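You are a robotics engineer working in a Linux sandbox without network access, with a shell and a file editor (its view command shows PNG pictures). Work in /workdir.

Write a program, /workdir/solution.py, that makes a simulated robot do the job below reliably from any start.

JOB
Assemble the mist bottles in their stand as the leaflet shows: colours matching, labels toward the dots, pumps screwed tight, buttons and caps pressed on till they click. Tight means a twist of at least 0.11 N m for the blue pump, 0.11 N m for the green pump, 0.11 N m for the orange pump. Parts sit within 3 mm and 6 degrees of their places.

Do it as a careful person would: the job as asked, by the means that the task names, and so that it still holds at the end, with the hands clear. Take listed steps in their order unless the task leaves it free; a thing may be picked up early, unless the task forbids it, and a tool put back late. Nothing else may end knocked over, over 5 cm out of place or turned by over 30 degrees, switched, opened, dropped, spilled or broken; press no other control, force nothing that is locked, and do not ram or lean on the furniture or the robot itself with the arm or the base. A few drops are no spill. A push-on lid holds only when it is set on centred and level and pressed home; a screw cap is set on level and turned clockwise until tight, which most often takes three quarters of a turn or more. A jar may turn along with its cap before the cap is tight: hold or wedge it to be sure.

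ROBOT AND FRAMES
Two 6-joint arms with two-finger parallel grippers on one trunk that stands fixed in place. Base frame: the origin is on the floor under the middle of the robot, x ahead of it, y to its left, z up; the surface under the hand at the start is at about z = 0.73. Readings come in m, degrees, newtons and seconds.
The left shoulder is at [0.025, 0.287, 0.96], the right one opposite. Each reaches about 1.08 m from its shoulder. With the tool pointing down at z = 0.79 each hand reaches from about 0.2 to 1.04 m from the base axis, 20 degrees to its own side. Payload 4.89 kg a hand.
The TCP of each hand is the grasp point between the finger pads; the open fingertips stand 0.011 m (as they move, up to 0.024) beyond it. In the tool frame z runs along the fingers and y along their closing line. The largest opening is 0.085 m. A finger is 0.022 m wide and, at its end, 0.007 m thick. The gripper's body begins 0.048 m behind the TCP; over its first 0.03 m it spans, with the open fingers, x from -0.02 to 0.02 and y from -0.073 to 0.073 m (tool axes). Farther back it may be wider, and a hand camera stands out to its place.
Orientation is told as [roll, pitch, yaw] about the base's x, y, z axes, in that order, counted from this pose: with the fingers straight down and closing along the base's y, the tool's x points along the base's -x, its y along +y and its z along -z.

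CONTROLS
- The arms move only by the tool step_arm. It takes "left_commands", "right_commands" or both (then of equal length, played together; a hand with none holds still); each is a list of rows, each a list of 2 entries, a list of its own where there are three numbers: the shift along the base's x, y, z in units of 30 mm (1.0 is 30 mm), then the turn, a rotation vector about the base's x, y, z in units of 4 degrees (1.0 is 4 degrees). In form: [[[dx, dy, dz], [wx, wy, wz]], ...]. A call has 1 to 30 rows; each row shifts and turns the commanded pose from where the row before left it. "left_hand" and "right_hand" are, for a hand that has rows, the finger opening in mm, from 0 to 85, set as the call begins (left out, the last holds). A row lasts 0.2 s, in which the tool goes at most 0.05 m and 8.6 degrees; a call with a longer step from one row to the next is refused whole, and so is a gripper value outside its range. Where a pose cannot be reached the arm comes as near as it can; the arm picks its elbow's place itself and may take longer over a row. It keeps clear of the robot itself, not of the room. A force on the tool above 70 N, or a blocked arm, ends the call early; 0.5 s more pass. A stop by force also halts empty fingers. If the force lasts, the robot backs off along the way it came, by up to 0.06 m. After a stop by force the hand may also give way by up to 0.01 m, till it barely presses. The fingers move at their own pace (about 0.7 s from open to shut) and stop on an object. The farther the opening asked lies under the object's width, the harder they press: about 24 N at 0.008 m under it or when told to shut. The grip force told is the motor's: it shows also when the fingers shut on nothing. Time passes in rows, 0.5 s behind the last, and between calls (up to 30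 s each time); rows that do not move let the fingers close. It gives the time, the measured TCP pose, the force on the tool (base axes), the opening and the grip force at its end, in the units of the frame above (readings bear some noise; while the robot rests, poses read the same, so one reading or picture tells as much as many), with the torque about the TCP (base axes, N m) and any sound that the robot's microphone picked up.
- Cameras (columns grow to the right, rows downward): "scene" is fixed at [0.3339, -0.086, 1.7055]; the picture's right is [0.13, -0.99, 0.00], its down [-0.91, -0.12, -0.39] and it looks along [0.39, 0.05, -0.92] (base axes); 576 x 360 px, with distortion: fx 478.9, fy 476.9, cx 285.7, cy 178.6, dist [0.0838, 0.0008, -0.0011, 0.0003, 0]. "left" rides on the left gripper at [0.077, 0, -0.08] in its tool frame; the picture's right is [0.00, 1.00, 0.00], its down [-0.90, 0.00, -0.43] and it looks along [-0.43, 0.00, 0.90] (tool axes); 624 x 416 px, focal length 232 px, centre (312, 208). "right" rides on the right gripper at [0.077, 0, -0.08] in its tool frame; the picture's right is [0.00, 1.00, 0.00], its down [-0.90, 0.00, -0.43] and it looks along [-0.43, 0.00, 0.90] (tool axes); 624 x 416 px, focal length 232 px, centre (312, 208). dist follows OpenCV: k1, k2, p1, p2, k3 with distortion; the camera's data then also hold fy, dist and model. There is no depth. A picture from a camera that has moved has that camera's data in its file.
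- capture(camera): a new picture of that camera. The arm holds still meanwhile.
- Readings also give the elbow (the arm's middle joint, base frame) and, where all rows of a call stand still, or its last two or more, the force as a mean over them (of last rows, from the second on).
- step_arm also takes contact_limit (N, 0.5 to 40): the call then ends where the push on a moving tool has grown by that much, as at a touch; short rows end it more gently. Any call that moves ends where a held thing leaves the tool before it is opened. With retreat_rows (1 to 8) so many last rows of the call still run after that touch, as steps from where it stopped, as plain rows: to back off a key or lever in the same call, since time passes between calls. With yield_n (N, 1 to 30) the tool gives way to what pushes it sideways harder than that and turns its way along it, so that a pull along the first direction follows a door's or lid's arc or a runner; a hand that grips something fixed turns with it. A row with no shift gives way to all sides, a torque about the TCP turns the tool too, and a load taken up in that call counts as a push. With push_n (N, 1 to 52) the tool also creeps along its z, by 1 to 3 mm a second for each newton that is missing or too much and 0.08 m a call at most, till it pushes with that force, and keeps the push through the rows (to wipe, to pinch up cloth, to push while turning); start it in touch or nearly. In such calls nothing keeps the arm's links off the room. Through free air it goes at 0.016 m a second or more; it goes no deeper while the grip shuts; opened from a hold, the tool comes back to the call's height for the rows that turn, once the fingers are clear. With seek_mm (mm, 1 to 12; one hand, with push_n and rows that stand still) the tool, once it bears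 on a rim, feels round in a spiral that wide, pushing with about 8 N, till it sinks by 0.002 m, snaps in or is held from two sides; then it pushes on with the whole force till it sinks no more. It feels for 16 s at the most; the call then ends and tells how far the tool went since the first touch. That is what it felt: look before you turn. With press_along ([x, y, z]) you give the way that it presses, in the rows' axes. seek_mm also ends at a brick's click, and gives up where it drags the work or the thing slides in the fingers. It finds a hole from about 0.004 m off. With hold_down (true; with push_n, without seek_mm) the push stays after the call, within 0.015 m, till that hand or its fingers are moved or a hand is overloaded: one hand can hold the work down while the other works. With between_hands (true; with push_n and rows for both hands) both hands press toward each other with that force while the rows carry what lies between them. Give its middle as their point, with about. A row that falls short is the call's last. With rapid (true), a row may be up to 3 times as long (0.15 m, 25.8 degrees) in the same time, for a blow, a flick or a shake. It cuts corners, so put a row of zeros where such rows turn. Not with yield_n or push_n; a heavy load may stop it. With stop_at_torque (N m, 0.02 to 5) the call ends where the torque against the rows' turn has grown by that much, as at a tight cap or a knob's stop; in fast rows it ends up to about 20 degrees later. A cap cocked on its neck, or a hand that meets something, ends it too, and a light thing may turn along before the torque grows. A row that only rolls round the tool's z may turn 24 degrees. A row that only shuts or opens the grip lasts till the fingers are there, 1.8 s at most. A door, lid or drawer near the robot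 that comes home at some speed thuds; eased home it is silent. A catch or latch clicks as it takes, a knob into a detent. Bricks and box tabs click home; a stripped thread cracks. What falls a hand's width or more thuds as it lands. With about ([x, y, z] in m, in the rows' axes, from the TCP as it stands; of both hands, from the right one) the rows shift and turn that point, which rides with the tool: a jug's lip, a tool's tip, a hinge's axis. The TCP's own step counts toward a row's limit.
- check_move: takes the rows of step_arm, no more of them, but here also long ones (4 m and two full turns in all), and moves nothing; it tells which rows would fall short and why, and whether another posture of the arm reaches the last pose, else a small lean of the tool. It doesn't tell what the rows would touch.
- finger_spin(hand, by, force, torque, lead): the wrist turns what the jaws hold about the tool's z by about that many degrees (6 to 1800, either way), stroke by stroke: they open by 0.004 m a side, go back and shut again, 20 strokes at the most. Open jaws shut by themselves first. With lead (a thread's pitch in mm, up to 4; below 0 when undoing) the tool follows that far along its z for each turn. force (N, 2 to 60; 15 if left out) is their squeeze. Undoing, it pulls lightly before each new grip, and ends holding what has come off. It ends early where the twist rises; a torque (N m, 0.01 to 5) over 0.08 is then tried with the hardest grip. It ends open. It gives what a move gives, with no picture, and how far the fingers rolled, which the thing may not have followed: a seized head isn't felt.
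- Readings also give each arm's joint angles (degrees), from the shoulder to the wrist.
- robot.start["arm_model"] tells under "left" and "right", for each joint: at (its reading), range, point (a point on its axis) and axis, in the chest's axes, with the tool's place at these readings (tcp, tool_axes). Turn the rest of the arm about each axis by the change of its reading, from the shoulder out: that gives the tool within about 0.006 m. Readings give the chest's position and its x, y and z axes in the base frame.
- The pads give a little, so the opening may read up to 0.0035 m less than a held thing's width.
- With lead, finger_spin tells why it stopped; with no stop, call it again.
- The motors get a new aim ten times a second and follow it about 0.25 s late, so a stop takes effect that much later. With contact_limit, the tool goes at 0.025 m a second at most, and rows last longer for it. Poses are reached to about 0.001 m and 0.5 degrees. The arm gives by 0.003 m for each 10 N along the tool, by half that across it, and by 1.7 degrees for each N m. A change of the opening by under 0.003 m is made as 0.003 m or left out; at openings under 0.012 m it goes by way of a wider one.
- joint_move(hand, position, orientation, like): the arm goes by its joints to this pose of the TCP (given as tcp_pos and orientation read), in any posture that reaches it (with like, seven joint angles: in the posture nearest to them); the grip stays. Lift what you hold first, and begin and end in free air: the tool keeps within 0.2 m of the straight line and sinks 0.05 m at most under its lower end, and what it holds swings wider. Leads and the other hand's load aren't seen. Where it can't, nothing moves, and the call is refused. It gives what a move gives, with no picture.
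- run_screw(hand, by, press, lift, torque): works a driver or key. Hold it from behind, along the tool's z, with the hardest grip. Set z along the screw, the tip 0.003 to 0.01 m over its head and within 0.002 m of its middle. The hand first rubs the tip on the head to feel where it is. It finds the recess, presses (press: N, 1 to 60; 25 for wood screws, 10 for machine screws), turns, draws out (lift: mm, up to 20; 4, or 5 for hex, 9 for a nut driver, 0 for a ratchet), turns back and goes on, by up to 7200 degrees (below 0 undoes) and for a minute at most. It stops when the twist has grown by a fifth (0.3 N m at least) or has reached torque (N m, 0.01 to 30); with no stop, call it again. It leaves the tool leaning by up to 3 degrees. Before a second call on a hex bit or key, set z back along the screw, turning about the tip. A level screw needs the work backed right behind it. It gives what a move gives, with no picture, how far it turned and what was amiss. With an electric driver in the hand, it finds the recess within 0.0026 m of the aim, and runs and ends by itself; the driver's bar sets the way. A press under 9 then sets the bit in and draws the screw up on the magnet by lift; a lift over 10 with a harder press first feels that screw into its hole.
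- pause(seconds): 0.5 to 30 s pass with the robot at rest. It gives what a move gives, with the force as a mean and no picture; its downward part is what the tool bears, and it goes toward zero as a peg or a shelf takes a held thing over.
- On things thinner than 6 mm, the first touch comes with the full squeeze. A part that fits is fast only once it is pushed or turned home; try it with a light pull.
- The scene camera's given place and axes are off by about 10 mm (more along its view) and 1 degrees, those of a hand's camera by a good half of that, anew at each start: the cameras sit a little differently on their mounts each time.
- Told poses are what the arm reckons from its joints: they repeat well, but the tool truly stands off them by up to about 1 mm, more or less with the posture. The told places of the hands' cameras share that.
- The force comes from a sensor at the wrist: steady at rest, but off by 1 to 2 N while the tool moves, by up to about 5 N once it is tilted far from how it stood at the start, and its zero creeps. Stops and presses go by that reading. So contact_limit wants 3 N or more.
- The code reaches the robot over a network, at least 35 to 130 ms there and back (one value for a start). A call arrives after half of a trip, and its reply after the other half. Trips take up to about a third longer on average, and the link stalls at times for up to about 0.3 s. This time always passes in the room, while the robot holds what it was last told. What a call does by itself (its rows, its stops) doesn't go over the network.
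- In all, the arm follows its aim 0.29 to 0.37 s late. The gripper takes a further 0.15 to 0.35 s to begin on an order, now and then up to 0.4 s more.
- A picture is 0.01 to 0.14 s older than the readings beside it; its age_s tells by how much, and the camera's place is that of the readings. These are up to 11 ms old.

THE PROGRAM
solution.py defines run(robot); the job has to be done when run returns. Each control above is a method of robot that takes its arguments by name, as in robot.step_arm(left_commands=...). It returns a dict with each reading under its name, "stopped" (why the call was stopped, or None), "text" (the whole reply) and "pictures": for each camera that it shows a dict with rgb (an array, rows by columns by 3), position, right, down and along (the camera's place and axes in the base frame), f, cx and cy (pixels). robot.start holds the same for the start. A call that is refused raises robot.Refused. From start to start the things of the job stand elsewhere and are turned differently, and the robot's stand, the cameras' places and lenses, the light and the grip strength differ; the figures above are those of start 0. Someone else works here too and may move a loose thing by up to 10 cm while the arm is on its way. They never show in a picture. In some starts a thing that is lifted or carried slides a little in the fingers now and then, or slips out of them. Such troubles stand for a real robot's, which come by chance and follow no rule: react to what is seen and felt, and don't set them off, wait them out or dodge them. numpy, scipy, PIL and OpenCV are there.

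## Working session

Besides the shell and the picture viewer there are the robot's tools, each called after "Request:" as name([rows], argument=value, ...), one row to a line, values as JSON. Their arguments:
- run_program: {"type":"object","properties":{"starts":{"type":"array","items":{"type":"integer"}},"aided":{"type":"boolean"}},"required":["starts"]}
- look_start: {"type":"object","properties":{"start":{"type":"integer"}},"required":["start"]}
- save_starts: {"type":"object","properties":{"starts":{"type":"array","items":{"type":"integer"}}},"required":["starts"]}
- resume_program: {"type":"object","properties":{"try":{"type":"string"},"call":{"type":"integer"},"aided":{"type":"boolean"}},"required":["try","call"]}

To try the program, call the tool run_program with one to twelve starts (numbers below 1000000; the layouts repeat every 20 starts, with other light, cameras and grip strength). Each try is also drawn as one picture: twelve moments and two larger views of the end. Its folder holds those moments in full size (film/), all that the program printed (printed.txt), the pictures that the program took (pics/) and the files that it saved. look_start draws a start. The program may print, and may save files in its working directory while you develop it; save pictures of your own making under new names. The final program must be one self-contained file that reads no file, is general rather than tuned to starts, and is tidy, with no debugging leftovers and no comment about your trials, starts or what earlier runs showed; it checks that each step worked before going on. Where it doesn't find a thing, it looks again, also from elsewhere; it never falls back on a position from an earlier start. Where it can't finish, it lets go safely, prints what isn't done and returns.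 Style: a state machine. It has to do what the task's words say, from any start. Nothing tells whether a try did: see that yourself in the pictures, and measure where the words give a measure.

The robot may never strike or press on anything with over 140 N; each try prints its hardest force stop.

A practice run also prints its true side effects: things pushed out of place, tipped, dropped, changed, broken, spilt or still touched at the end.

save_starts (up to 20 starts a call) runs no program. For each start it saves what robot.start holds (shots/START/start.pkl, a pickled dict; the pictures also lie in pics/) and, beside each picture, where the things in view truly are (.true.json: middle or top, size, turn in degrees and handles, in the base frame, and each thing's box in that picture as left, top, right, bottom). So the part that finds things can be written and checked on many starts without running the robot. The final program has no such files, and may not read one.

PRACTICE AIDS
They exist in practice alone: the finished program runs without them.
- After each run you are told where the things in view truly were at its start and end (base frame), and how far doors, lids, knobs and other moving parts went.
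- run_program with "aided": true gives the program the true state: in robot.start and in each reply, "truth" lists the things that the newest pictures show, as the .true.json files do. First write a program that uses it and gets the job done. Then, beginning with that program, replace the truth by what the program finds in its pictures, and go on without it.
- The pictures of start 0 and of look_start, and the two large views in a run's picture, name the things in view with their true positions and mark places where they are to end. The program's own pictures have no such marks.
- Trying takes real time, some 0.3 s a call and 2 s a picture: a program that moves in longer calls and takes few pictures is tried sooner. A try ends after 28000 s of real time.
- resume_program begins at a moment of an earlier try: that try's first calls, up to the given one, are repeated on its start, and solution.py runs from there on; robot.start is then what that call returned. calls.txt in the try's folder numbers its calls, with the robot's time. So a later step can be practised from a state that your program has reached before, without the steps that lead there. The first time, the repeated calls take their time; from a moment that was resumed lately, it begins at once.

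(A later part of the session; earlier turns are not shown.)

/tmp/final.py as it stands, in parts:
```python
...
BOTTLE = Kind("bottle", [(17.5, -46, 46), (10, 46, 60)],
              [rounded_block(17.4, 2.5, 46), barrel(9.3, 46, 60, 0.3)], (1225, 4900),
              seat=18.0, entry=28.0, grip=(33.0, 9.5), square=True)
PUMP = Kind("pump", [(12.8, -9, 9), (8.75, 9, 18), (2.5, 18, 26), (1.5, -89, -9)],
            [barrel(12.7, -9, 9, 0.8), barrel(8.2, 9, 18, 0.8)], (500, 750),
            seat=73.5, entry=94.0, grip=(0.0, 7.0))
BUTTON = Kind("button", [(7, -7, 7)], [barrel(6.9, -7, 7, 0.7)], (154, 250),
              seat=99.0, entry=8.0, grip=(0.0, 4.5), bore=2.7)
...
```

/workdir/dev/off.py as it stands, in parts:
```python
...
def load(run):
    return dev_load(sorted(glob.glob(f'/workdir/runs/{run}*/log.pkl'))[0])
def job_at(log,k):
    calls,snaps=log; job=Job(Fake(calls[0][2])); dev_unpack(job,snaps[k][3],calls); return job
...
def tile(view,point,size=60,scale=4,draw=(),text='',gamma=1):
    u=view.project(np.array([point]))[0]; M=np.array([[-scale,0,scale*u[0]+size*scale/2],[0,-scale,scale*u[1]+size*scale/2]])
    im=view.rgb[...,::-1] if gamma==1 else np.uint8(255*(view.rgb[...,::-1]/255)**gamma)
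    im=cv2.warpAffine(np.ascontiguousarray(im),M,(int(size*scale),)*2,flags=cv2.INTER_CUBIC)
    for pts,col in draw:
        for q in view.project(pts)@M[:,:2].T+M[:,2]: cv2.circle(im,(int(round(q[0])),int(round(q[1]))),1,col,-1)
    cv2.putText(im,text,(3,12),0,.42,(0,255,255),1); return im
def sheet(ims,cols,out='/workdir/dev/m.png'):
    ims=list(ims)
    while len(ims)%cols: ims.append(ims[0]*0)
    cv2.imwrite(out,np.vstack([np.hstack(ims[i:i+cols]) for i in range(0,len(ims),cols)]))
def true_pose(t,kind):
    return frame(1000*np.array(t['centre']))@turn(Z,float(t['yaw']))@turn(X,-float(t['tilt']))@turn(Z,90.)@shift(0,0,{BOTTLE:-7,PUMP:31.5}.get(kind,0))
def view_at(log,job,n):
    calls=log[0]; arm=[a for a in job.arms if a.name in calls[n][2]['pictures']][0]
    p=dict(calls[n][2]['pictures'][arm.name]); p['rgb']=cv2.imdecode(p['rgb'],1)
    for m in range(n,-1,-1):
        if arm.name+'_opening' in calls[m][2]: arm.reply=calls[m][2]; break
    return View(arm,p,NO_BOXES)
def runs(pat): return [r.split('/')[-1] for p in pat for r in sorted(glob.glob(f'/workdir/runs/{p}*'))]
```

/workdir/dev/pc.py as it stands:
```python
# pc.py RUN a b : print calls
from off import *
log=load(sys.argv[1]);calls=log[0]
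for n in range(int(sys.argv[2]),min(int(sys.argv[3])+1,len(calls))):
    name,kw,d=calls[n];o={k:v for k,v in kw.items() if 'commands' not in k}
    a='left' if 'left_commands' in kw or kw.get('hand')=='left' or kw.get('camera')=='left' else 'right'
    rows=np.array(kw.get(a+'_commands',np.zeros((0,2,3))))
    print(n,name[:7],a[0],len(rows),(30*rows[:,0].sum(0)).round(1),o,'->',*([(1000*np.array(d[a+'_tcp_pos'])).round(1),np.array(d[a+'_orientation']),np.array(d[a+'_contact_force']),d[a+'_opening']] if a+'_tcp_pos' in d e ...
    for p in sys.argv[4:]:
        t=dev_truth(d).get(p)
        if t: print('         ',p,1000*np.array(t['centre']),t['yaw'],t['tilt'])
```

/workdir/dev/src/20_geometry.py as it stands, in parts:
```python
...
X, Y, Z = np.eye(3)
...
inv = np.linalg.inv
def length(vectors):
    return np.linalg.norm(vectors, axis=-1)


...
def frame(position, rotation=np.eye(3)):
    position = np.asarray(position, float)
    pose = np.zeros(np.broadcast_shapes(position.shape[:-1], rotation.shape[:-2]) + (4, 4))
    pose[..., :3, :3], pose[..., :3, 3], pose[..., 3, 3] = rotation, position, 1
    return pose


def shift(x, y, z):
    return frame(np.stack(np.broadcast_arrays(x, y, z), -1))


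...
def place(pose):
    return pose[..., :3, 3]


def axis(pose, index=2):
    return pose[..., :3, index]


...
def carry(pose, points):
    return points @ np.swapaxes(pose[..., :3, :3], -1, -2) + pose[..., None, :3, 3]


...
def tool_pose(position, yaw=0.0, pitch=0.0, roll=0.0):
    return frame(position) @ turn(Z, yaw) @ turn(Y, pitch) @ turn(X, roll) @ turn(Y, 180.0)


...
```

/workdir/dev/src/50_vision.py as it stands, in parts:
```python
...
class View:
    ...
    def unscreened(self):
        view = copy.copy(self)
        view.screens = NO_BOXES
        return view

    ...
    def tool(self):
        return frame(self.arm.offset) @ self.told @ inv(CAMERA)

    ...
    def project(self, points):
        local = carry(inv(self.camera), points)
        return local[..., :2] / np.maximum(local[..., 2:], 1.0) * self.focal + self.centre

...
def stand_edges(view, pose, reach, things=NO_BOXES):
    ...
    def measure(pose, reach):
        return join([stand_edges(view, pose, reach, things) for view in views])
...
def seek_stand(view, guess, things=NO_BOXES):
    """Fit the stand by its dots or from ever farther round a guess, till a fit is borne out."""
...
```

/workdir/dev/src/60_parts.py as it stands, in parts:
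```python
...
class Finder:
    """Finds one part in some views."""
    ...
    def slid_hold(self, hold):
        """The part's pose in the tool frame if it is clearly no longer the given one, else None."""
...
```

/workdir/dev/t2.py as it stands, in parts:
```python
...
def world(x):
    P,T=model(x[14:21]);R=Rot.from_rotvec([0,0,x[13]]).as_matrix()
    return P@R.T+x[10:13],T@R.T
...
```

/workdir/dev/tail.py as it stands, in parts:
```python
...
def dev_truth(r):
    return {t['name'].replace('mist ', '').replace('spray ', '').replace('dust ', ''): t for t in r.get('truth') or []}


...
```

```bash
cd /workdir/dev; awk -F'[][]' '$2>=192 && $2<=220' ../runs/019_start34/notes.txt | cut -c1-170; python pc.py 019_start34 194 219 "blue button" "bottle stand" | cut -c1-230
```

```text
[193] t=590 real=769 cpu=62 FIT blue button left
    [195] load 0.19 0.54 [ 5.23 -0.    4.1 ]
    [195] slid [6.07 0.06 2.87] 0.04
    [195] stand [0.26 0.06 0.15] 0.86
    [197] load 0.37 0.39 [-0.47  0.   -0.43]
    [198] TRUE aim error [ 6. -1.] z err 2.89 tilt 0 yaw -100.0 -90.0 stand err [-0.97  0.26  0.11]
    [200] lowered 6.07 [-0.1  0.5  0.8] False
    [201] sought None
    [202] lowered 0.0 [ 2.5  1.6 10.8] False
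    [204] SETBACK the blue button does not click
[204] t=624 real=811 cpu=65 RECOVER blue button left
    [206] SETBACK the left arm did not arrive
[206] t=626 real=813 cpu=65 RECOVER blue button left
[207] t=627 real=814 cpu=65 FIT blue button left
    [209] load 0.46 0.49 [-0.13  0.    0.02]
    [209] stand [-0.23 -0.31  0.09] 0.85
    [210] TRUE aim error [ 7. -1.] z err 4.8 tilt 46 yaw -93.0 -90.0 stand err [-1.2  -0.05  0.2 ]
    [211] lowered 0.0 [ 0.5  0.3 -0.1] False
    [213] SETBACK the blue button does not click
[213] t=636 real=825 cpu=66 RECOVER blue button left
    [215] SETBACK the left arm did not arrive
[215] t=638 real=827 cpu=66 RECOVER blue button left
[216] t=639 real=827 cpu=66 SET_DOWN blue button left
    [217] load 0.45 0.64 [-3.65  0.    3.09]
    [218] call step_arm None stopped in row 5 (left hand): the force on the tool passed its limit at 92 N (the readings are from after the stop); the commanded pose is no
    [218] SETBACK the left arm was stopped: stopped in row 5 (left hand): the force on the tool passed its limit at 92 N (the readings are from after the stop); the comma
[218] t=641 real=831 cpu=67 RECOVER blue button left
[219] t=642 real=832 cpu=67 SET_DOWN blue button left
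    [220] load 0.31 0.47 [-8.   -0.   -6.04]
194 step_ar l 11 [ 83.3 -37.7 103.4] {} -> [574.6  62.  916.8] [ -0.3  -0.1 -14.6] [0.3 0.3 0.4] 0.014  
          blue button [575.  62. 897.] -99.0 0
          bottle stand [569.  -1. 760.] -90.0 0
195 capture l 0 [0. 0. 0.] {'camera': 'left'} ->  
          blue button [575.  62. 897.] -99.0 0
          bottle stand [569.  -1. 760.] -90.0 0
196 step_ar l 3 [ 6.3 -2.1  3.2] {} -> [580.8  59.6 919.7] [  0.    0.3 -14.6] [ 0.1  0.4 -0.3] 0.014  
          blue button [581.  60. 900.] -99.0 0
          bottle stand [569.  -1. 760.] -90.0 0
197 capture l 0 [0. 0. 0.] {'camera': 'left'} ->  
          blue button [581.  60. 900.] -99.0 0
          bottle stand [569.  -1. 760.] -90.0 0
198 step_ar l 2 [0.1 0.3 0.2] {} -> [580.8  59.6 919.7] [  0.4   0.1 -15.1] [-0.6  0.6  0.3] 0.014  
          blue button [581.  60. 900.] -100.0 0
          bottle stand [569.  -1. 760.] -90.0 0
199 step_ar l 11 [  0.   0. -22.] {'contact_limit': 5.0} -> [580.9  59.7 904.1] [  0.2  -0.3 -15.1] [0.2 0.3 0.5] 0.014 stopped in row 11 (left hand): the force on the tool changed by as muc 
          blue button [581.  60. 884.] -100.0 0
          bottle stand [569.  -1. 760.] -90.0 0
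200 step_ar l 4 [ 0.   0.  -6.1] {'contact_limit': 5.0} -> [581.2  59.5 904.1] [  0.2  -0.3 -15.1] [-0.1  0.5  0.8] 0.014 stopped in row 4 (left hand): the force on the tool changed by as much 
          blue button [581.  60. 884.] -100.0 1
          bottle stand [569.  -1. 760.] -90.0 0
201 step_ar l 5 [0. 0. 0.] {'push_n': 8.0, 'press_along': [0, 0, -1], 'seek_mm': 4} -> [579.5  58.6 900.3] [  0.   -0.1 -15.1] [2.1 0.9 8.4] 0.0135  
          blue button [580.  59. 882.] -92.0 25
          bottle stand [569.   0. 760.] -90.0 0
202 step_ar l 2 [ 0.   0.  -2.3] {'contact_limit': 5.0} -> [579.3  58.4 899.7] [  0.   -0.2 -15.1] [ 2.5  1.6 10.8] 0.0135  
          blue button [580.  58. 881.] -92.0 29
          bottle stand [569.  -1. 760.] -90.0 0
203 step_ar l 5 [0. 0. 0.] {'push_n': 20.0, 'press_along': [0, 0, -1]} -> [579.3  57.9 892.6] [  0.   -0.2 -15.1] [ 2.4  0.4 14.5] 0.0135  
          blue button [580.  58. 875.] -93.0 46
          bottle stand [569.  -1. 760.] -90.0 0
204 step_ar l 5 [0. 0. 0.] {'push_n': 34.0, 'press_along': [0, 0, -1]} -> [581.3  57.7 891.7] [ -0.1  -0.3 -15.1] [ 3.6  0.4 32.3] 0.014  
          blue button [582.  58. 874.] -93.0 46
          bottle stand [569.  -1. 760.] -90.0 0
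205 step_ar l 1 [0. 0. 0.] {} -> [581.3  57.4 891.6] [  0.   -0.3 -15.1] [ 3.9  1.1 33. ] 0.014  
          blue button [582.  57. 874.] -93.0 46
          bottle stand [569.  -1. 760.] -90.0 0
206 step_ar l 1 [-0.4  2.2 28.3] {} -> [577.5  61.3 903.4] [  0.    0.1 -15.1] [ 0.2  0.  -0.4] 0.0135  
          blue button [578.  61. 885.] -93.0 46
          bottle stand [569.  -1. 760.] -90.0 0
207 step_ar l 1 [0. 0. 0.] {} -> [577.7  61.3 903.5] [  0.    0.1 -15.1] [ 0.3 -0.1 -0.2] 0.0135  
          blue button [579.  61. 886.] -93.0 46
          bottle stand [569.  -1. 760.] -90.0 0
208 step_ar l 3 [ 3.4 -1.4 16.6] {} -> [580.7  59.8 920.3] [  0.    0.1 -15.1] [ 0.3  0.4 -0.2] 0.0135  
          blue button [582.  60. 902.] -93.0 46
          bottle stand [569.  -1. 760.] -90.0 0
209 capture l 0 [0. 0. 0.] {'camera': 'left'} ->  
          blue button [582.  60. 902.] -93.0 46
          bottle stand [569.  -1. 760.] -90.0 0
210 step_ar l 2 [-0.4  0.2 -0.2] {} -> [580.7  59.8 920.2] [  0.    0.1 -14.6] [ 0.5  0.8 -0.5] 0.0135  
          blue button [582.  60. 902.] -93.0 46
          bottle stand [569.  -1. 760.] -90.0 0
211 step_ar l 11 [  0.   0. -22.] {'contact_limit': 5.0} -> [580.7  59.9 898. ] [  0.    0.1 -14.6] [ 0.5  0.3 -0.1] 0.0135  
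          blue button [581.  60. 880.] -93.0 46
          bottle stand [569.  -1. 760.] -90.0 0
212 step_ar l 5 [0. 0. 0.] {'push_n': 20.0, 'press_along': [0, 0, -1]} -> [582.5  59.  896.3] [ -0.1  -0.4 -14.6] [-0.8  1.  20.5] 0.0135  
          blue button [584.  59. 879.] -94.0 51
          bottle stand [569.  -1. 760.] -90.0 0
213 step_ar l 5 [0. 0. 0.] {'push_n': 34.0, 'press_along': [0, 0, -1]} -> [582.8  58.6 892. ] [ -0.2  -0.7 -14.6] [ 1.2  1.3 33.1] 0.0135  
          blue button [584.  59. 879.] -98.0 58
          bottle stand [569.  -1. 760.] -90.0 0
214 step_ar l 1 [0. 0. 0.] {} -> [582.8  58.6 892. ] [ -0.2  -0.7 -14.6] [ 1.3  1.2 32.9] 0.0135  
          blue button [584.  59. 879.] -98.0 58
          bottle stand [569.  -1. 760.] -90.0 0
215 step_ar l 1 [-2.3  1.1 28.1] {} -> [578.2  61.3 903.3] [  0.1   0.2 -14.6] [ 0.   0.3 -0.5] 0.0135  
          blue button [579.  61. 890.] -98.0 59
          bottle stand [569.  -1. 760.] -90.0 0
216 step_ar l 1 [0. 0. 0.] {} -> [578.3  61.3 903.5] [  0.1   0.2 -14.6] [ 0.   0.6 -0.5] 0.0135  
          blue button [579.  61. 890.] -98.0 59
          bottle stand [569.  -1. 760.] -90.0 0
217 capture l 0 [0. 0. 0.] {'camera': 'left'} ->  
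          blue button [579.  61. 890.] -98.0 59
          bottle stand [569.  -1. 760.] -90.0 0
218 step_ar l 8 [ -77.4  118.6 -107.9] {} -> [537.3 135.  895.4] [-3.3 -4.8 -4.9] [ 1.5 -2.3 -1.4] 0.0135 stopped in row 5 (left hand): the force on the tool passed its limit a 
          blue button [539. 134. 882.] -87.0 54
          bottle stand [559.  60. 760.] -81.0 0
219 step_ar l 1 [0. 0. 0.] {} -> [537.5 133.8 894.2] [-3.2 -4.8 -5.1] [0.2 0.  0.1] 0.0135  
          blue button [540. 133. 881.] -87.0 53
          bottle stand [559.  61. 760.] -81.0 0
```

```bash
cd /workdir/dev; grep -h "load" ../runs/019_start*/notes.txt | wc -l; cat t26.py; cat > t53.py <<'E'
# all load checks with truth
from off import *
import multiprocessing as mp
def cases(run):
    log=load(run);calls=log[0];out=[]
    for k,s in enumerate(log[1][:-1]):
        if s[1] not in('FIT','SET_DOWN'): continue
        end=log[1][k+1][2]
        ns=[n for n in range(s[2]+1,end+1) if calls[n][0]=='capture']
        if not ns: continue
        job=job_at(log,k)
        if job.arm.load is None: continue
        for n in ns[:1] if s[1]=='FIT' else ns[:2]:
            v=view_at(log,job,n); t=dev_truth(calls[n][2]).get(job.part.name)
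            if t and v.arm is job.arm: out.append((run,k,n,job,v.unscreened(),t))
    return out
def true_centre(job,v,t):
    return place(inv(v.tool)@frame(1000*np.array(t['centre'])))-place(job.arm.hold@shift(0,0,{BOTTLE:7,PUMP:-31.5}.get(job.part.kind,0)))
if __name__=='__main__':
    ims=[]
    for run in runs(sys.argv[1:]):
        for run,k,n,job,v,t in cases(run):
            p=job.part
            if p.kind is not BUTTON: continue
            f=Finder(job.world,p,[v]); h=f.slid_hold(job.arm.hold)
            if h is None and len(ims)%6: continue
            e=f.measure(v.tool@job.arm.hold,2)
            dr=[(e.points,(0,0,255))]+([(f.measure(v.tool@h,2).points,(255,255,0))] if h is not None else [])
            ims.append(tile(v,place(v.tool@job.arm.hold),size=70,scale=3.3,draw=dr,text=f'{run[9:]} {n} {true_centre(job,v,t).round()} {t["tilt"]}'))
    sheet(ims[:24],6)
E
time python t53.py 019_start34 019_start10 019_start36 019_start37 019_start38 019_start44
```

```text
335
# true in-hand movement of held parts
from off import *
import sys
for run in sys.argv[1:]:
    log=load(run); calls,snaps=log
    out=[]
    for i,s in enumerate(snaps[:-1]):
        if s[1] not in('FIT','SET_DOWN'): continue
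        ai=s[3]['job']['arm'][1]; name=['left','right'][ai]; pi=s[3]['job']['part'][1]; pn=s[3]['parts'][pi]['name']
        rel=[]
        for n in range(s[2]-2,snaps[i+1][2]+1):
            d=calls[n][2]
            if name+'_tcp_pos' not in d: continue
            T=dev_truth(d).get(pn)
            if not T or d[name+'_grasp_force']<5: continue
            r,p,y=d[name+'_orientation']; tool=tool_pose(1000*np.array(d[name+'_tcp_pos']),y,p,r)
            rel.append((n,carry(inv(tool),1000*np.array([T['centre']]))[0],T['tilt']))
        if len(rel)>1:
            d=np.array([r[1]-rel[0][1] for r in rel])
            if np.abs(d[:-1]).max(initial=0)>1.3: print(run,s[1],pn,' '.join('[%d](%.0f,%.0f,%.0f|%d)'%(r[0],*x,r[2]) for r,x in zip(rel,d)))
real	0m57.239s
user	0m56.087s
sys	0m1.256s
```

View /workdir/dev/m.png

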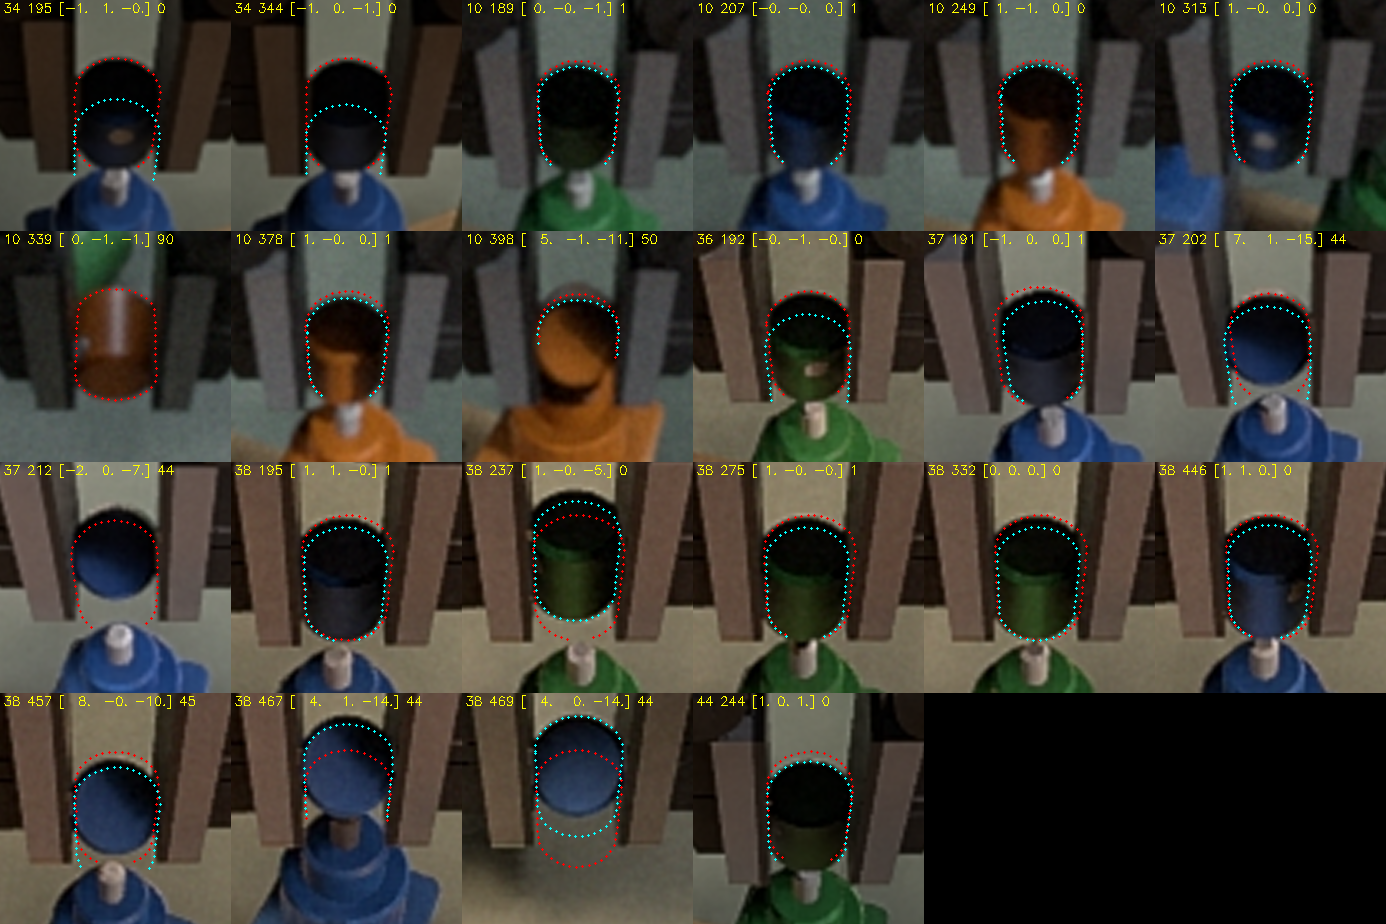

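```bash
cd /workdir/dev; cat > t54.py <<'E'
# true slides: change of the part in the tool frame between the grasp and the first contact
from off import *
import multiprocessing as mp
def one(run):
    try: log=load(run)
    except Exception: return []
    calls,snaps=log; out=[]
    for i,s in enumerate(snaps[1:-1],1):
        if s[1] not in('FIT','SET_DOWN') or snaps[i-1][1]!='PICK': continue
        name=['left','right'][s[3]['job']['arm'][1]]; pn=s[3]['parts'][s[3]['job']['part'][1]]['name']
        rel=[]
        for n in range(s[2]-2,snaps[i+1][2]+1):
            if 'contact_limit' in calls[n][1] and n>s[2]: break
            d=calls[n][2]
            if name+'_tcp_pos' not in d: continue
            T=dev_truth(d).get(pn)
            if not T or d[name+'_grasp_force']<5 or d.get('stopped'): continue
            r,p,y=d[name+'_orientation']; tool=tool_pose(1000*np.array(d[name+'_tcp_pos']),y,p,r)
            ax=axis(true_pose(T,BUTTON))@tool[:3,:3]
            rel.append((n,carry(inv(tool),1000*np.array([T['centre']]))[0],ax,-Z@tool[:3,:3]))
        if len(rel)>1:
            d=np.array([r[1]-rel[0][1] for r in rel]); j=np.argmax(length(np.diff(d,axis=0)))
            out.append((run,pn,rel[j+1][0],d[-1],np.degrees(np.arccos(min(1,abs(rel[0][2]@rel[-1][2])))),rel[j][3],rel[j+1][3]))
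    return out
if __name__=='__main__':
    rows=sum(mp.Pool(2).map(one,runs(sys.argv[1:])),[]); print(len(rows))
    for r in rows:
        if length(r[3])>1.9: print(r[0],r[1],r[2],r[3].round(1),'turn %.0f'%r[4],'g',r[5][[0,2]].round(1),r[6][[0,2]].round(1))
E
time python t54.py 014 016 017 018 019
```

```text
675
014_start2 green bottle 44 [-0.  -0.4  4. ] turn 1 g [0. 1.] [0. 1.]
014_start4 orange bottle 84 [-1.4 -1.7 -0. ] turn 0 g [-0.  1.] [-0.  1.]
014_start7 orange bottle 122 [-1.3 -1.4  0.5] turn 0 g [0. 1.] [0. 1.]
014_start7 orange bottle 267 [-1.8 -1.1 -0. ] turn 0 g [-0.  1.] [0. 1.]
014_start9 green bottle 46 [ 1.2  1.5 -0. ] turn 0 g [-0.  1.] [-0.  1.]
014_start9 blue cap 359 [-0.3  0.7 -2.3] turn 0 g [-0.  1.] [-0.  1.]
014_start9 green cap 416 [0.1 0.1 3.1] turn 10 g [-0.1  1. ] [-0.1  1. ]
016_start12 green pump 100 [-0.3 -0.5 -2. ] turn 0 g [-0.  1.] [-0.  1.]
016_start12 orange button 199 [-0.5  0.8 -1.9] turn 0 g [0. 1.] [0. 1.]
016_start18 orange bottle 63 [ 0.1 -0.3  3.7] turn 0 g [0. 1.] [-0.  1.]
016_start3 blue button 224 [-0.1  0.2 -3.4] turn 1 g [-0.  1.] [-0.  1.]
016_start3 blue cap 440 [ 1.4 -0.  15.1] turn 0 g [0. 1.] [-0.  1.]
016_start6 green bottle 80 [-0.2 -0.4  4. ] turn 1 g [-0.  1.] [0. 1.]
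016_start8 green bottle 61 [ 1.  -0.9  5.5] turn 1 g [-0.  1.] [0. 1.]
016_start8 orange cap 271 [ 0.6 -0.7 -3.3] turn 0 g [0. 1.] [0. 1.]
017_start22 blue bottle 62 [-1.7  1.3  0.1] turn 1 g [-0.  1.] [-0.  1.]
017_start23 orange bottle 116 [ 2.6  0.  11.1] turn 3 g [-0.  1.] [-0.  1.]
017_start24 blue pump 283 [ 15.5  -0.8 -30.7] turn 65 g [-0.1  1. ] [-0.1  1. ]
018_start20 blue bottle 42 [-1.7  0.9  1.5] turn 3 g [-0.  1.] [0. 1.]
018_start23 orange bottle 88 [-0.1 -0.4  3.9] turn 4 g [-0.  1.] [0. 1.]
018_start23 blue bottle 133 [2.4 0.5 2.7] turn 1 g [0.7 0.8] [-0.8  0.7]
018_start25 green pump 252 [-1.4 -1.8  0.4] turn 6 g [-0.8  0.7] [0.7 0.8]
018_start27 orange bottle 84 [ 1.8 -0.9 -0.2] turn 2 g [0.4 0.9] [-0.  1.]
018_start29 blue bottle 121 [0.1 0.2 4.1] turn 2 g [-0.  1.] [0. 1.]
019_start33 green pump 113 [ 0.2 -0.2 -2.4] turn 0 g [-0.  1.] [-0.  1.]
019_start33 green cap 283 [ 0.8  0.4 -2.8] turn 2 g [0. 1.] [0. 1.]
019_start33 blue cap 439 [ 0.5  0.  -2.3] turn 1 g [0. 1.] [0. 1.]
019_start34 blue bottle 82 [-0.7 -0.6  5.2] turn 2 g [0. 1.] [0.4 0.9]
019_start35 green bottle 78 [-0.6 -0.3  6.7] turn 0 g [-0.  1.] [0. 1.]
019_start35 green bottle 130 [-0.9  0.8  3.6] turn 1 g [-0.  1.] [-0.  1.]
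019_start35 green pump 178 [ 0.3  0.2 -4. ] turn 0 g [-0.  1.] [0. 1.]
019_start38 green button 235 [-0.4  0.9 -5.6] turn 0 g [0. 1.] [0. 1.]
019_start42 blue bottle 61 [ 0.7 -0.   7.9] turn 1 g [0. 1.] [0. 1.]
019_start44 orange bottle 62 [ 5.4 -0.5  3.2] turn 2 g [0.8 0.6] [0.8 0.6]
019_start44 green button 242 [-0.3 -0.9  2.1] turn 0 g [0. 1.] [0. 1.]
real	0m8.542s
user	0m3.942s
sys	0m10.552s
```

```bash
cd /workdir/dev; cut -c1-170 ../runs/019_start39/notes.txt; cat > t55.py <<'E'
from off import *
log=load('019_start39'); ims=[]
for k,s in enumerate(log[1][:3]):
    print(s[1],s[2])
job=job_at(log,2)
print(place(job.world.board),job.world.stand)
for v in job.views:
    st,b=seek_stand(v,job.world.stand)[:2]
    print(v.call,v.arm.name,place(st),b, v.arm.board_colour)
    im=np.ascontiguousarray(v.rgb[...,::-1])
    for q in v.project(stand_edges(v,st,2).points): cv2.circle(im,(int(q[0]),int(q[1])),1,(0,0,255),-1)
    ims.append(cv2.resize(im,None,fx=.75,fy=.75,interpolation=cv2.INTER_AREA))
sheet(ims[:12],3)
E
python t55.py
```

```text
[0] t=0 real=0 cpu=0 FIND_BOARD  left
[4] t=5 real=7 cpu=2 CALIBRATE  left
    [17] calibrated 7 2 [619.86  98.49 773.56] -0.62 [ 4.25  0.53 26.52]
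[17] t=34 real=39 cpu=9 FIND_BOARD  left
[21] t=50 real=53 cpu=13 CALIBRATE  left
    [34] calibrated 7 2 [618.75  98.94 773.32] -1.01 [ 3.16 -2.22 25.66]
[34] t=80 real=110 cpu=23 FIND_BOARD  left
[38] t=99 real=136 cpu=26 CALIBRATE  left
    [51] calibrated 7 2 [620.05  98.4  774.33] -0.56 [ 5.25  0.34 25.8 ]
[51] t=129 real=192 cpu=35 FIND_BOARD  left
[51] t=129 real=192 cpu=35 FINISH  left
FIND_BOARD 0
CALIBRATE 4
FIND_BOARD 17
[664. 100. 742.] [[  1.    -0.01   0.   617.77]
 [  0.01   1.     0.   103.17]
 [  0.     0.     1.   771.85]
 [  0.     0.     0.     1.  ]]
2 left [611.18  92.8  800.38] 0.887153705788561 [0.95 1.   0.89]
4 right [617.92 103.41 771.59] 0.914112666040129 [0.97 1.   0.87]
7 left [617.03  92.48 777.82] 0.4330341060009003 [0.95 1.   0.89]
9 left [615.52  91.41 771.63] 0.4066248878292718 [0.95 1.   0.89]
11 left [614.38 104.35 779.85] 0.393824809400638 [0.95 1.   0.89]
13 left [617.32 104.47 771.44] 0.4297564999129343 [0.95 1.   0.89]
15 left [607.2  103.39 795.16] 0.897441721500826 [0.95 1.   0.89]
17 left [625.95 120.9  771.43] 0.41503744448541446 [0.95 1.   0.89]
```

View /workdir/dev/m.png

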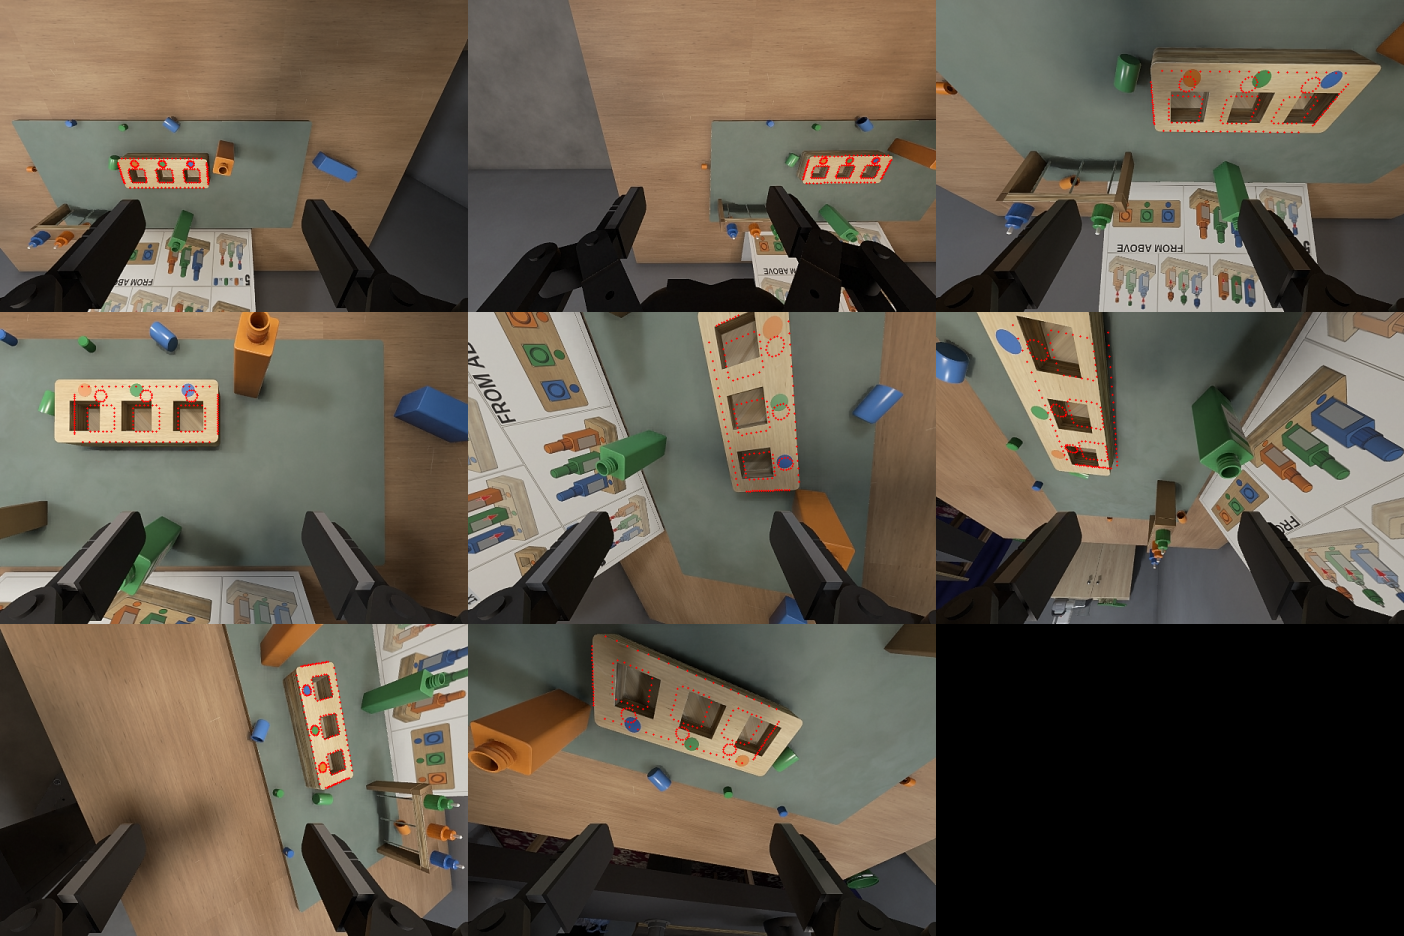

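```bash
cd /workdir/dev; awk -F'[][]' '($2>=58 && $2<=135) || ($2>=172 && $2<=200)' ../runs/019_start35/notes.txt | grep -v "look \|LOOK\|PLAN\|CHOOSE"| cut -c1-170; grep "inspect\|screwed" ../runs/019_start35/notes.txt
```

```text
[60] t=142 real=197 cpu=29 FIT orange bottle left
    [61] call step_arm thud stopped in row 16 (left hand): the held thing left the tool; the commanded pose is now the measured one
    [61] SETBACK the left arm was stopped: stopped in row 16 (left hand): the held thing left the tool; the commanded pose is now the measured one
[61] t=146 real=199 cpu=29 RECOVER orange bottle left
[62] t=147 real=200 cpu=29 SURVEY orange bottle left
[68] t=157 real=211 cpu=33 PICK green bottle left
    [72] before [-0.34 -0.77  0.  ] 3.59 0.87
[77] t=175 real=222 cpu=33 FIT green bottle left
    [79] load 0.26 0.4 [-0.25 -0.    6.98]
    [79] stand [ 0.38  0.14 -0.14] 0.81
    [80] TRUE aim error [0. 0.] z err -5.25 tilt 0 yaw -90.0 -90.0 stand err [-0.39 -0.03 -0.75]
    [82] lowered 8.08 [ 0.7 -0.5  0.5] False
    [83] sought None
    [84] lowered 8.38 [ 0.7 -2.5  1.2] False
    [84] SETBACK the green bottle does not go in
[84] t=210 real=271 cpu=36 RECOVER green bottle left
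[86] t=212 real=274 cpu=36 FIT green bottle left
    [88] load 0.28 0.41 [0.69 0.   7.14]
    [88] stand [-0.25  0.37 -0.01] 0.82
    [89] TRUE aim error [-1.  1.] z err -5.24 tilt 0 yaw -90.0 -90.0 stand err [-0.64  0.34 -0.76]
    [91] lowered 8.21 [0.2 0.1 0.5] False
    [92] sought None
    [93] lowered 8.21 [-1.  -1.8  1.5] False
    [93] SETBACK the green bottle does not go in
[93] t=241 real=320 cpu=38 RECOVER green bottle left
[95] t=243 real=323 cpu=38 FIT green bottle left
    [97] load 0.29 0.39 [-0.86 -0.    9.27]
    [97] stand [-0.4   0.11 -0.02] 0.26
    [99] located [ 0.33  2.12 -0.25] -0.35 0.88
    [101] load 0.28 0.42 [-0.23  0.    6.94]
    [102] TRUE aim error [0. 1.] z err -5.0 tilt 0 yaw -90.0 -90.0 stand err [-0.31  0.46 -1.  ]
    [104] lowered 8.38 [-0.1  0.1  0.6] False
    [105] sought None
    [106] lowered 8.38 [-0.1 -0.4  1.3] False
    [106] SETBACK the green bottle does not go in
[106] t=278 real=384 cpu=42 RECOVER green bottle left
[108] t=280 real=388 cpu=42 SET_DOWN green bottle left
    [109] load 0.25 0.44 [-1.81 -0.    9.16]
    [111] load 0.24 0.69 [0.41 0.   8.33]
    [111] slid [ 1.14 -0.    7.02] 0.59
    [113] load 0.63 0.74 [-1.02 -0.    1.66]
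    [116] set down 4.07
[122] t=305 real=417 cpu=48 PICK green bottle left
    [124] before [0.25 0.27 0.  ] 5.26 0.75
[129] t=316 real=426 cpu=49 FIT green bottle left
    [131] load 0.27 0.42 [-1.2 -0.   5.4]
    [131] stand [-0.09  0.39 -0.04] 0.83
    [132] TRUE aim error [ 1. -1.] z err -1.96 tilt 0 yaw -90.0 -90.0 stand err [-0.39 -0.15 -1.04]
    [134] lowered 5.02 [0.  0.3 0.5] False
    [172] before [-0.1   0.97  0.  ] 0.0 0.61
[177] t=420 real=518 cpu=61 FIT green pump right
    [179] load 0.34 0.6 [-1.94 -0.   -0.99]
    [179] slid [-0.96  0.01 -2.13] 0.09
    [179] stand [-0.68 -0.03  0.1 ] 0.79
    [180] TRUE aim error [0. 0.] z err 2.37 tilt 0 yaw -120.0 -90.0 stand err [-0.45 -0.39 -0.37]
    [182] lowered 0.0 [ 1.2 -0.2 -0.3] False
[182] t=434 real=535 cpu=63 SCREW green pump right
    [186] braced 6.08
    [188] call finger_spin None the twist at the wrist rose to the torque asked for
    [188] screwed 434.0
[197] t=502 real=631 cpu=68 PICK orange pump right
    [199] before [0.68 0.28 0.  ] 0.0 0.69
    [165] inspect blue bottle [ 0.75  0.47 -0.34] 0.67
    [165] inspect green bottle [ 1.8  -0.31 -1.06] 0.78
    [165] inspect orange bottle [-0.04 -1.02 -0.66] 0.55
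    [188] screwed 434.0
    [216] screwed 871.0
    [246] screwed 733.0
    [253] inspect blue pump [ 0.51 -0.51 -0.27] 0.66
    [253] inspect green pump [ 2.21 -0.28  1.15] 0.75
    [253] inspect orange pump [-0.14 -0.49 -0.15] 0.64
    [326] inspect blue button [ 0.16 -0.27 -0.29] 0.55
    [326] inspect green button [-0.08 -0.6  -1.37] 0.51
    [326] inspect orange button [-0.25 -0.19 -3.79] 0.45
    [464] inspect blue cap [ 0.52  0.19 -0.2 ] 0.73
    [464] inspect green cap [ 1.68 -0.1   2.  ] 0.76
    [464] inspect orange cap [ 0.25 -0.24 -0.31] 0.7
```

```bash
cd /workdir/dev; awk -F'[][]' '($2>=152 && $2<=190)' ../runs/019_start42/notes.txt | grep -v "look \|LOOK\|PLAN\|CHOOSE"| cut -c1-170; python pc.py 019_start42 160 185 "blue pump" | cut -c1-250
```

```text
    [152] before [ 0.06 -0.33  0.  ] 0.0 0.85
[157] t=465 real=590 cpu=54 FIT blue pump right
    [159] load 0.6 0.62 [ 0.42 -0.   -0.59]
    [159] stand [ 0.14 -0.32 -0.12] 0.85
    [160] TRUE aim error [-1. -1.] z err 0.48 tilt 0 yaw -75.0 -90.0 stand err [-0.02  0.17 -0.48]
    [162] lowered 0.0 [0.2 0.1 3.9] False
[162] t=478 real=602 cpu=55 SCREW blue pump right
    [166] braced 5.96
    [168] call finger_spin None the grip shut on nothing
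    [168] screwed 0.0
    [169] screwed 360.0
    [169] SETBACK the blue pump does not get tight
[169] t=524 real=662 cpu=58 RECOVER blue pump right
[174] t=531 real=669 cpu=58 SCREW blue pump right
    [177] located [ 0.73 -0.07 -0.  ] -0.01 0.85
    [183] braced 5.86
    [185] call finger_spin None the twist at the wrist rose to the torque asked for
    [185] screwed 353.0
[189] t=598 real=745 cpu=61 INSPECT blue pump right
160 step_ar r 2 [-0.2 -0.5 -0.1] {} -> [574.6  11.3 980.1] [-0.2  0.2 15.1] [0.2 0.5 0. ] 0.0257  
          blue pump [574.  11. 932.] -75.0 0
161 step_ar r 22 [  0.   0. -86.] {'contact_limit': 5.0} -> [575.   11.4 893.7] [-0.2  0.2 15.1] [0.6 0.7 0.4] 0.0257  
          blue pump [575.  11. 846.] -75.0 0
162 step_ar r 11 [  0.   0. -22.] {'contact_limit': 5.0} -> [575.   11.4 873.5] [-0.2  0.2 15.1] [0.2 0.1 3.9] 0.0257  
          blue pump [575.  11. 826.] -75.0 0
163 step_ar l 13 [  86.4 -531.9 -178.6] {} -> [484.9 -81.2 852.1] [  0.4 -54.8   0. ] [ 1.2  4.  -0.6] 0.0205  
          blue pump [575.  11. 826.] -75.0 0
164 step_ar l 2 [ 36.9   0.  -38.8] {} -> [522.  -81.3 813.4] [  0.1 -54.7   0.1] [ 1.2  3.7 -0.3] 0.0205  
          blue pump [575.  11. 826.] -75.0 0
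165 step_ar l 8 [  0.   0. -18.] {'contact_limit': 5.0} -> [521.7 -81.  800.6] [  0.1 -54.8   0.1] [ 1.5  4.  -0.5] 0.0205 stopped in row 8 (left hand): the force on the tool changed by as much 
          blue pump [575.  11. 826.] -75.0 0
166 step_ar l 3 [ 0.  0. -6.] {'contact_limit': 5.0} -> [521.7 -81.  800.6] [  0.1 -54.8   0.1] [1.7 4.1 0.1] 0.0205 stopped in row 3 (left hand): the force on the tool changed by as much 
          blue pump [575.  11. 826.] -75.0 0
167 step_ar l 5 [0. 0. 0.] {'push_n': 32.0, 'press_along': [0, 0, -1], 'hold_down': True} -> [521.3 -81.5 800.1] [ -0.2 -56.3   0.9] [ 0.7  5.5 30.7] 0.0213  
          blue pump [575.  11. 826.] -75.0 0
168 finger_ r 0 [0. 0. 0.] {'hand': 'right', 'by': 1080, 'lead': 3.0, 'torque': 0.22} -> [574.7  11.8 873.6] [-0.3  0.1 15.1] [0.4 0.5 0.1] 0.0257 the grip shut on nothing 
          blue pump [575.  11. 826.] -75.0 0
169 finger_ r 0 [0. 0. 0.] {'hand': 'right', 'by': 360, 'lead': 3.0, 'torque': 0.22} -> [574.8  11.2 871.6] [ 0.   0.4 14.9] [0.2 0.8 0.1] 0.0389  
          blue pump [575.  11. 823.] -75.0 0
170 step_ar r 1 [0. 0. 0.] {} -> [574.8  11.2 871.6] [ 0.   0.4 14.9] [0.3 0.4 0.1] 0.0389  
          blue pump [575.  11. 823.] -75.0 0
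171 step_ar r 1 [0. 0. 0.] {'right_hand': 38.9} -> [574.8  11.2 871.6] [ 0.   0.4 14.9] [-0.1  0.6  0.1] 0.0389  
          blue pump [575.  11. 823.] -75.0 0
172 step_ar r 3 [  0.2   0.3 108.2] {} -> [576.   11.5 978.8] [ 0.   0.4 14.9] [0.1 0.5 0. ] 0.0389  
          blue pump [575.  11. 823.] -75.0 0
173 step_ar l 2 [ 0.  0. 22.] {} -> [522.1 -81.2 807.6] [  0.1 -54.6   0. ] [ 1.5  3.9 -1.1] 0.02  
          blue pump [575.  11. 823.] -75.0 0
174 step_ar l 2 [-35.5  -0.1  43.9] {} -> [487.  -81.4 850.7] [ -0.5 -55.    0.4] [ 1.6  4.  -1.6] 0.02  
          blue pump [575.  11. 823.] -75.0 0
175 step_ar l 13 [-86.4 531.9 178.6] {} -> [ 400.3  450.2 1029.2] [-0.1 -0.4  0.1] [-0.9  0.  -1. ] 0.02  
          blue pump [575.  11. 823.] -75.0 0
176 step_ar r 7 [ -57.1  -32.1 -108.8] {} -> [519.2 -20.4 869.9] [-28.  -24.8  29.9] [ 1.5 -0.6 -1.5] 0.0389  
          blue pump [575.  11. 823.] -75.0 0
177 capture r 0 [0. 0. 0.] {'camera': 'right'} ->  
          blue pump [575.  11. 823.] -75.0 0
178 step_ar r 12 [55.9 31.5 49.4] {'right_hand': 35.6} -> [574.6  11.  919.4] [0.  0.  0.1] [0.4 0.4 0.5] 0.0356  
          blue pump [575.  11. 823.] -75.0 0
179 step_ar r 12 [  0.   0. -45.] {'contact_limit': 5.0} -> [574.9  11.6 873.6] [ 0.  -0.1  0.1] [0.1 0.8 0.5] 0.0356  
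          blue pump [575.  11. 823.] -75.0 0
180 step_ar l 13 [  87.1 -531.9 -178.6] {} -> [487.3 -81.3 851.4] [  0.2 -55.    0. ] [ 1.6  4.4 -1.3] 0.02  
          blue pump [575.  11. 823.] -75.0 0
181 step_ar l 2 [ 36.9  -0.  -38.8] {} -> [525.  -81.5 812.4] [  0.  -55.1   0.1] [ 1.4  3.8 -0.6] 0.02  
          blue pump [575.  11. 823.] -75.0 0
182 step_ar l 8 [  0.   0. -18.] {'contact_limit': 5.0} -> [525.1 -81.2 800.5] [  0.  -55.2   0.1] [2.3 4.5 0.3] 0.02 stopped in row 8 (left hand): the force on the tool changed by as much 
          blue pump [575.  11. 823.] -75.0 0
183 step_ar l 3 [ 0.   0.  -5.9] {'contact_limit': 5.0} -> [525.1 -81.2 800.5] [  0.  -55.2   0.1] [2.  3.8 0. ] 0.02 stopped in row 3 (left hand): the force on the tool changed by as much 
          blue pump [575.  11. 823.] -75.0 0
184 step_ar l 5 [0. 0. 0.] {'push_n': 32.0, 'press_along': [0, 0, -1], 'hold_down': True} -> [524.4 -81.6 800.1] [ -0.3 -56.8   0.5] [ 1.6  8.1 31.5] 0.0205  
          blue pump [575.  11. 823.] -75.0 0
185 finger_ r 0 [0. 0. 0.] {'hand': 'right', 'by': 1080, 'lead': 3.0, 'torque': 0.22} -> [574.3  10.2 873.6] [ 0.2 -0.2 42. ] [0.5 0.8 0.3] 0.0375 the twist at the wrist rose to the torque asked for 
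          blue pump [575.  11. 820.] -75.0 0
```

```bash
cd /workdir/dev; awk -F'[][]' '($2>=208 && $2<=250)' ../runs/019_start11/notes.txt | cut -c1-150; python pc.py 019_start11 216 226 "orange button" | cut -c1-250
```

```text
    [208] TRUE aim error [-1. -1.] z err 0.13 tilt 1 yaw -170.0 -90.0 stand err [-0.29  0.11 -0.13]
    [210] lowered 3.48 [-0.3 -0.6  3.2] False
    [211] call step_arm snap None
[213] t=641 real=787 cpu=55 CHOOSE green button right
[213] t=641 real=787 cpu=55 LOOK orange button right
    [215] look [ 745.77 -249.9   747.99] 0.0 0.83 1.0
[215] t=644 real=789 cpu=56 LOOK orange button right
    [217] look [ 744.71 -249.44  748.6 ] 0.0 0.85 2.0
[217] t=648 real=793 cpu=57 PLAN orange button right
[217] t=648 real=793 cpu=57 PICK orange button right
    [219] before [0. 0. 0.] 0.0 None
    [222] SETBACK the orange button is not in the hand
[222] t=657 real=798 cpu=57 RECOVER orange button right
[225] t=660 real=799 cpu=57 CHOOSE orange button right
[225] t=660 real=799 cpu=57 LOOK orange button right
[227] t=663 real=802 cpu=57 CHOOSE orange button right
[227] t=663 real=802 cpu=57 LOOK orange button right
    [229] look [ 741.12 -191.07  748.47] 0.0 0.87 1.0
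[229] t=665 real=804 cpu=58 LOOK orange button right
    [231] look [ 740.68 -191.02  748.91] 0.0 0.89 2.0
[231] t=671 real=808 cpu=59 PLAN orange button right
[231] t=671 real=808 cpu=60 PICK orange button right
    [233] before [0. 0. 0.] 0.0 None
[238] t=682 real=815 cpu=60 FIT orange button right
    [240] load 0.73 0.79 [-2.52  0.    4.04]
    [240] stand [0.1  0.17 0.15] 0.86
    [241] TRUE aim error [-1.  0.] z err -0.02 tilt 0 yaw -154.0 -90.0 stand err [-0.19  0.29  0.02]
    [243] call step_arm snap stopped in row 2 (right hand): the force on the tool changed by as much as was asked; the commanded pose now lies on the 
    [243] lowered 2.92 [-1.4  0.   1. ] True
[245] t=693 real=825 cpu=60 CHOOSE orange button right
[245] t=693 real=825 cpu=60 INSPECT orange button right
    [247] stand [ 0.14  0.03 -0.16] 0.82
    [247] inspect blue button [0.21 0.11 0.2 ] 0.73
    [247] inspect green button [ 0.44 -0.02  0.25] 0.66
    [247] inspect orange button [0.85 0.27 0.43] 0.72
[247] t=696 real=828 cpu=60 CHOOSE orange button right
[247] t=696 real=828 cpu=60 LOOK orange cap right
    [249] look [484.62 -42.89 753.61] 90.0 0.83 1.0
[249] t=698 real=832 cpu=61 LOOK orange cap right
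216 step_ar r 15 [ 56.5  10.  -28.5] {} -> [ 800.4 -239.6  813.1] [ 28.1 -25.1  29.8] [-1.9 -2.1  1.2] 0.024  
          orange button [ 745. -250.  749.] -173.0 0
217 capture r 0 [0. 0. 0.] {'camera': 'right'} ->  
          orange button [ 745. -250.  749.] -173.0 0
218 step_ar r 10 [-50.4  -9.6   0.3] {} -> [ 749.8 -249.   813.4] [0.3 0.2 3.6] [-0.8  0.5  0.8] 0.024  
          orange button [ 745. -250.  749.] -173.0 0
219 capture r 0 [0. 0. 0.] {'camera': 'right'} ->  
          orange button [ 745. -250.  749.] -173.0 0
220 step_ar r 1 [ -0.1  -0.1 -11.8] {} -> [ 750.4 -248.9  801.9] [-0.1  0.   3.6] [-0.7 -0.3  1.3] 0.024  
          orange button [ 742. -203.  749.] -175.0 0
221 step_ar r 9 [  0.   0. -33.] {'contact_limit': 5.0} -> [ 750.2 -249.5  768.3] [-0.1  0.   3.6] [-1.  -0.1  1.4] 0.024  
          orange button [ 741. -191.  749.] -175.0 0
222 step_ar r 1 [0. 0. 0.] {'right_hand': 6.0} -> [ 750.2 -249.5  768.3] [-0.1  0.   3.1] [-0.9  0.   2. ] 0.0056  
          orange button [ 741. -191.  749.] -175.0 0
223 step_ar r 1 [0. 0. 0.] {} -> [ 750.2 -249.5  768.3] [-0.1  0.   3.1] [-0.7  0.   1.8] 0.0056  
          orange button [ 741. -191.  749.] -175.0 0
224 step_ar r 1 [0. 0. 0.] {'right_hand': 24.0} -> [ 750.2 -249.5  768.3] [-0.1  0.   3.1] [-0.6  0.   1.9] 0.0236  
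          orange button [ 741. -191.  749.] -175.0 0
225 step_ar r 1 [ 0.  0. 45.] {} -> [ 749.8 -248.7  814. ] [-0.1 -0.1  3.1] [-1.1 -0.5  0.5] 0.0236  
          orange button [ 741. -191.  749.] -175.0 0
226 step_ar r 8 [19.4 -0.3 17.8] {} -> [ 769.6 -249.4  831.2] [ -0.4 -45.1   0.1] [ 1.8 -1.1  4.3] 0.0236  
          orange button [ 741. -191.  749.] -175.0 0
```

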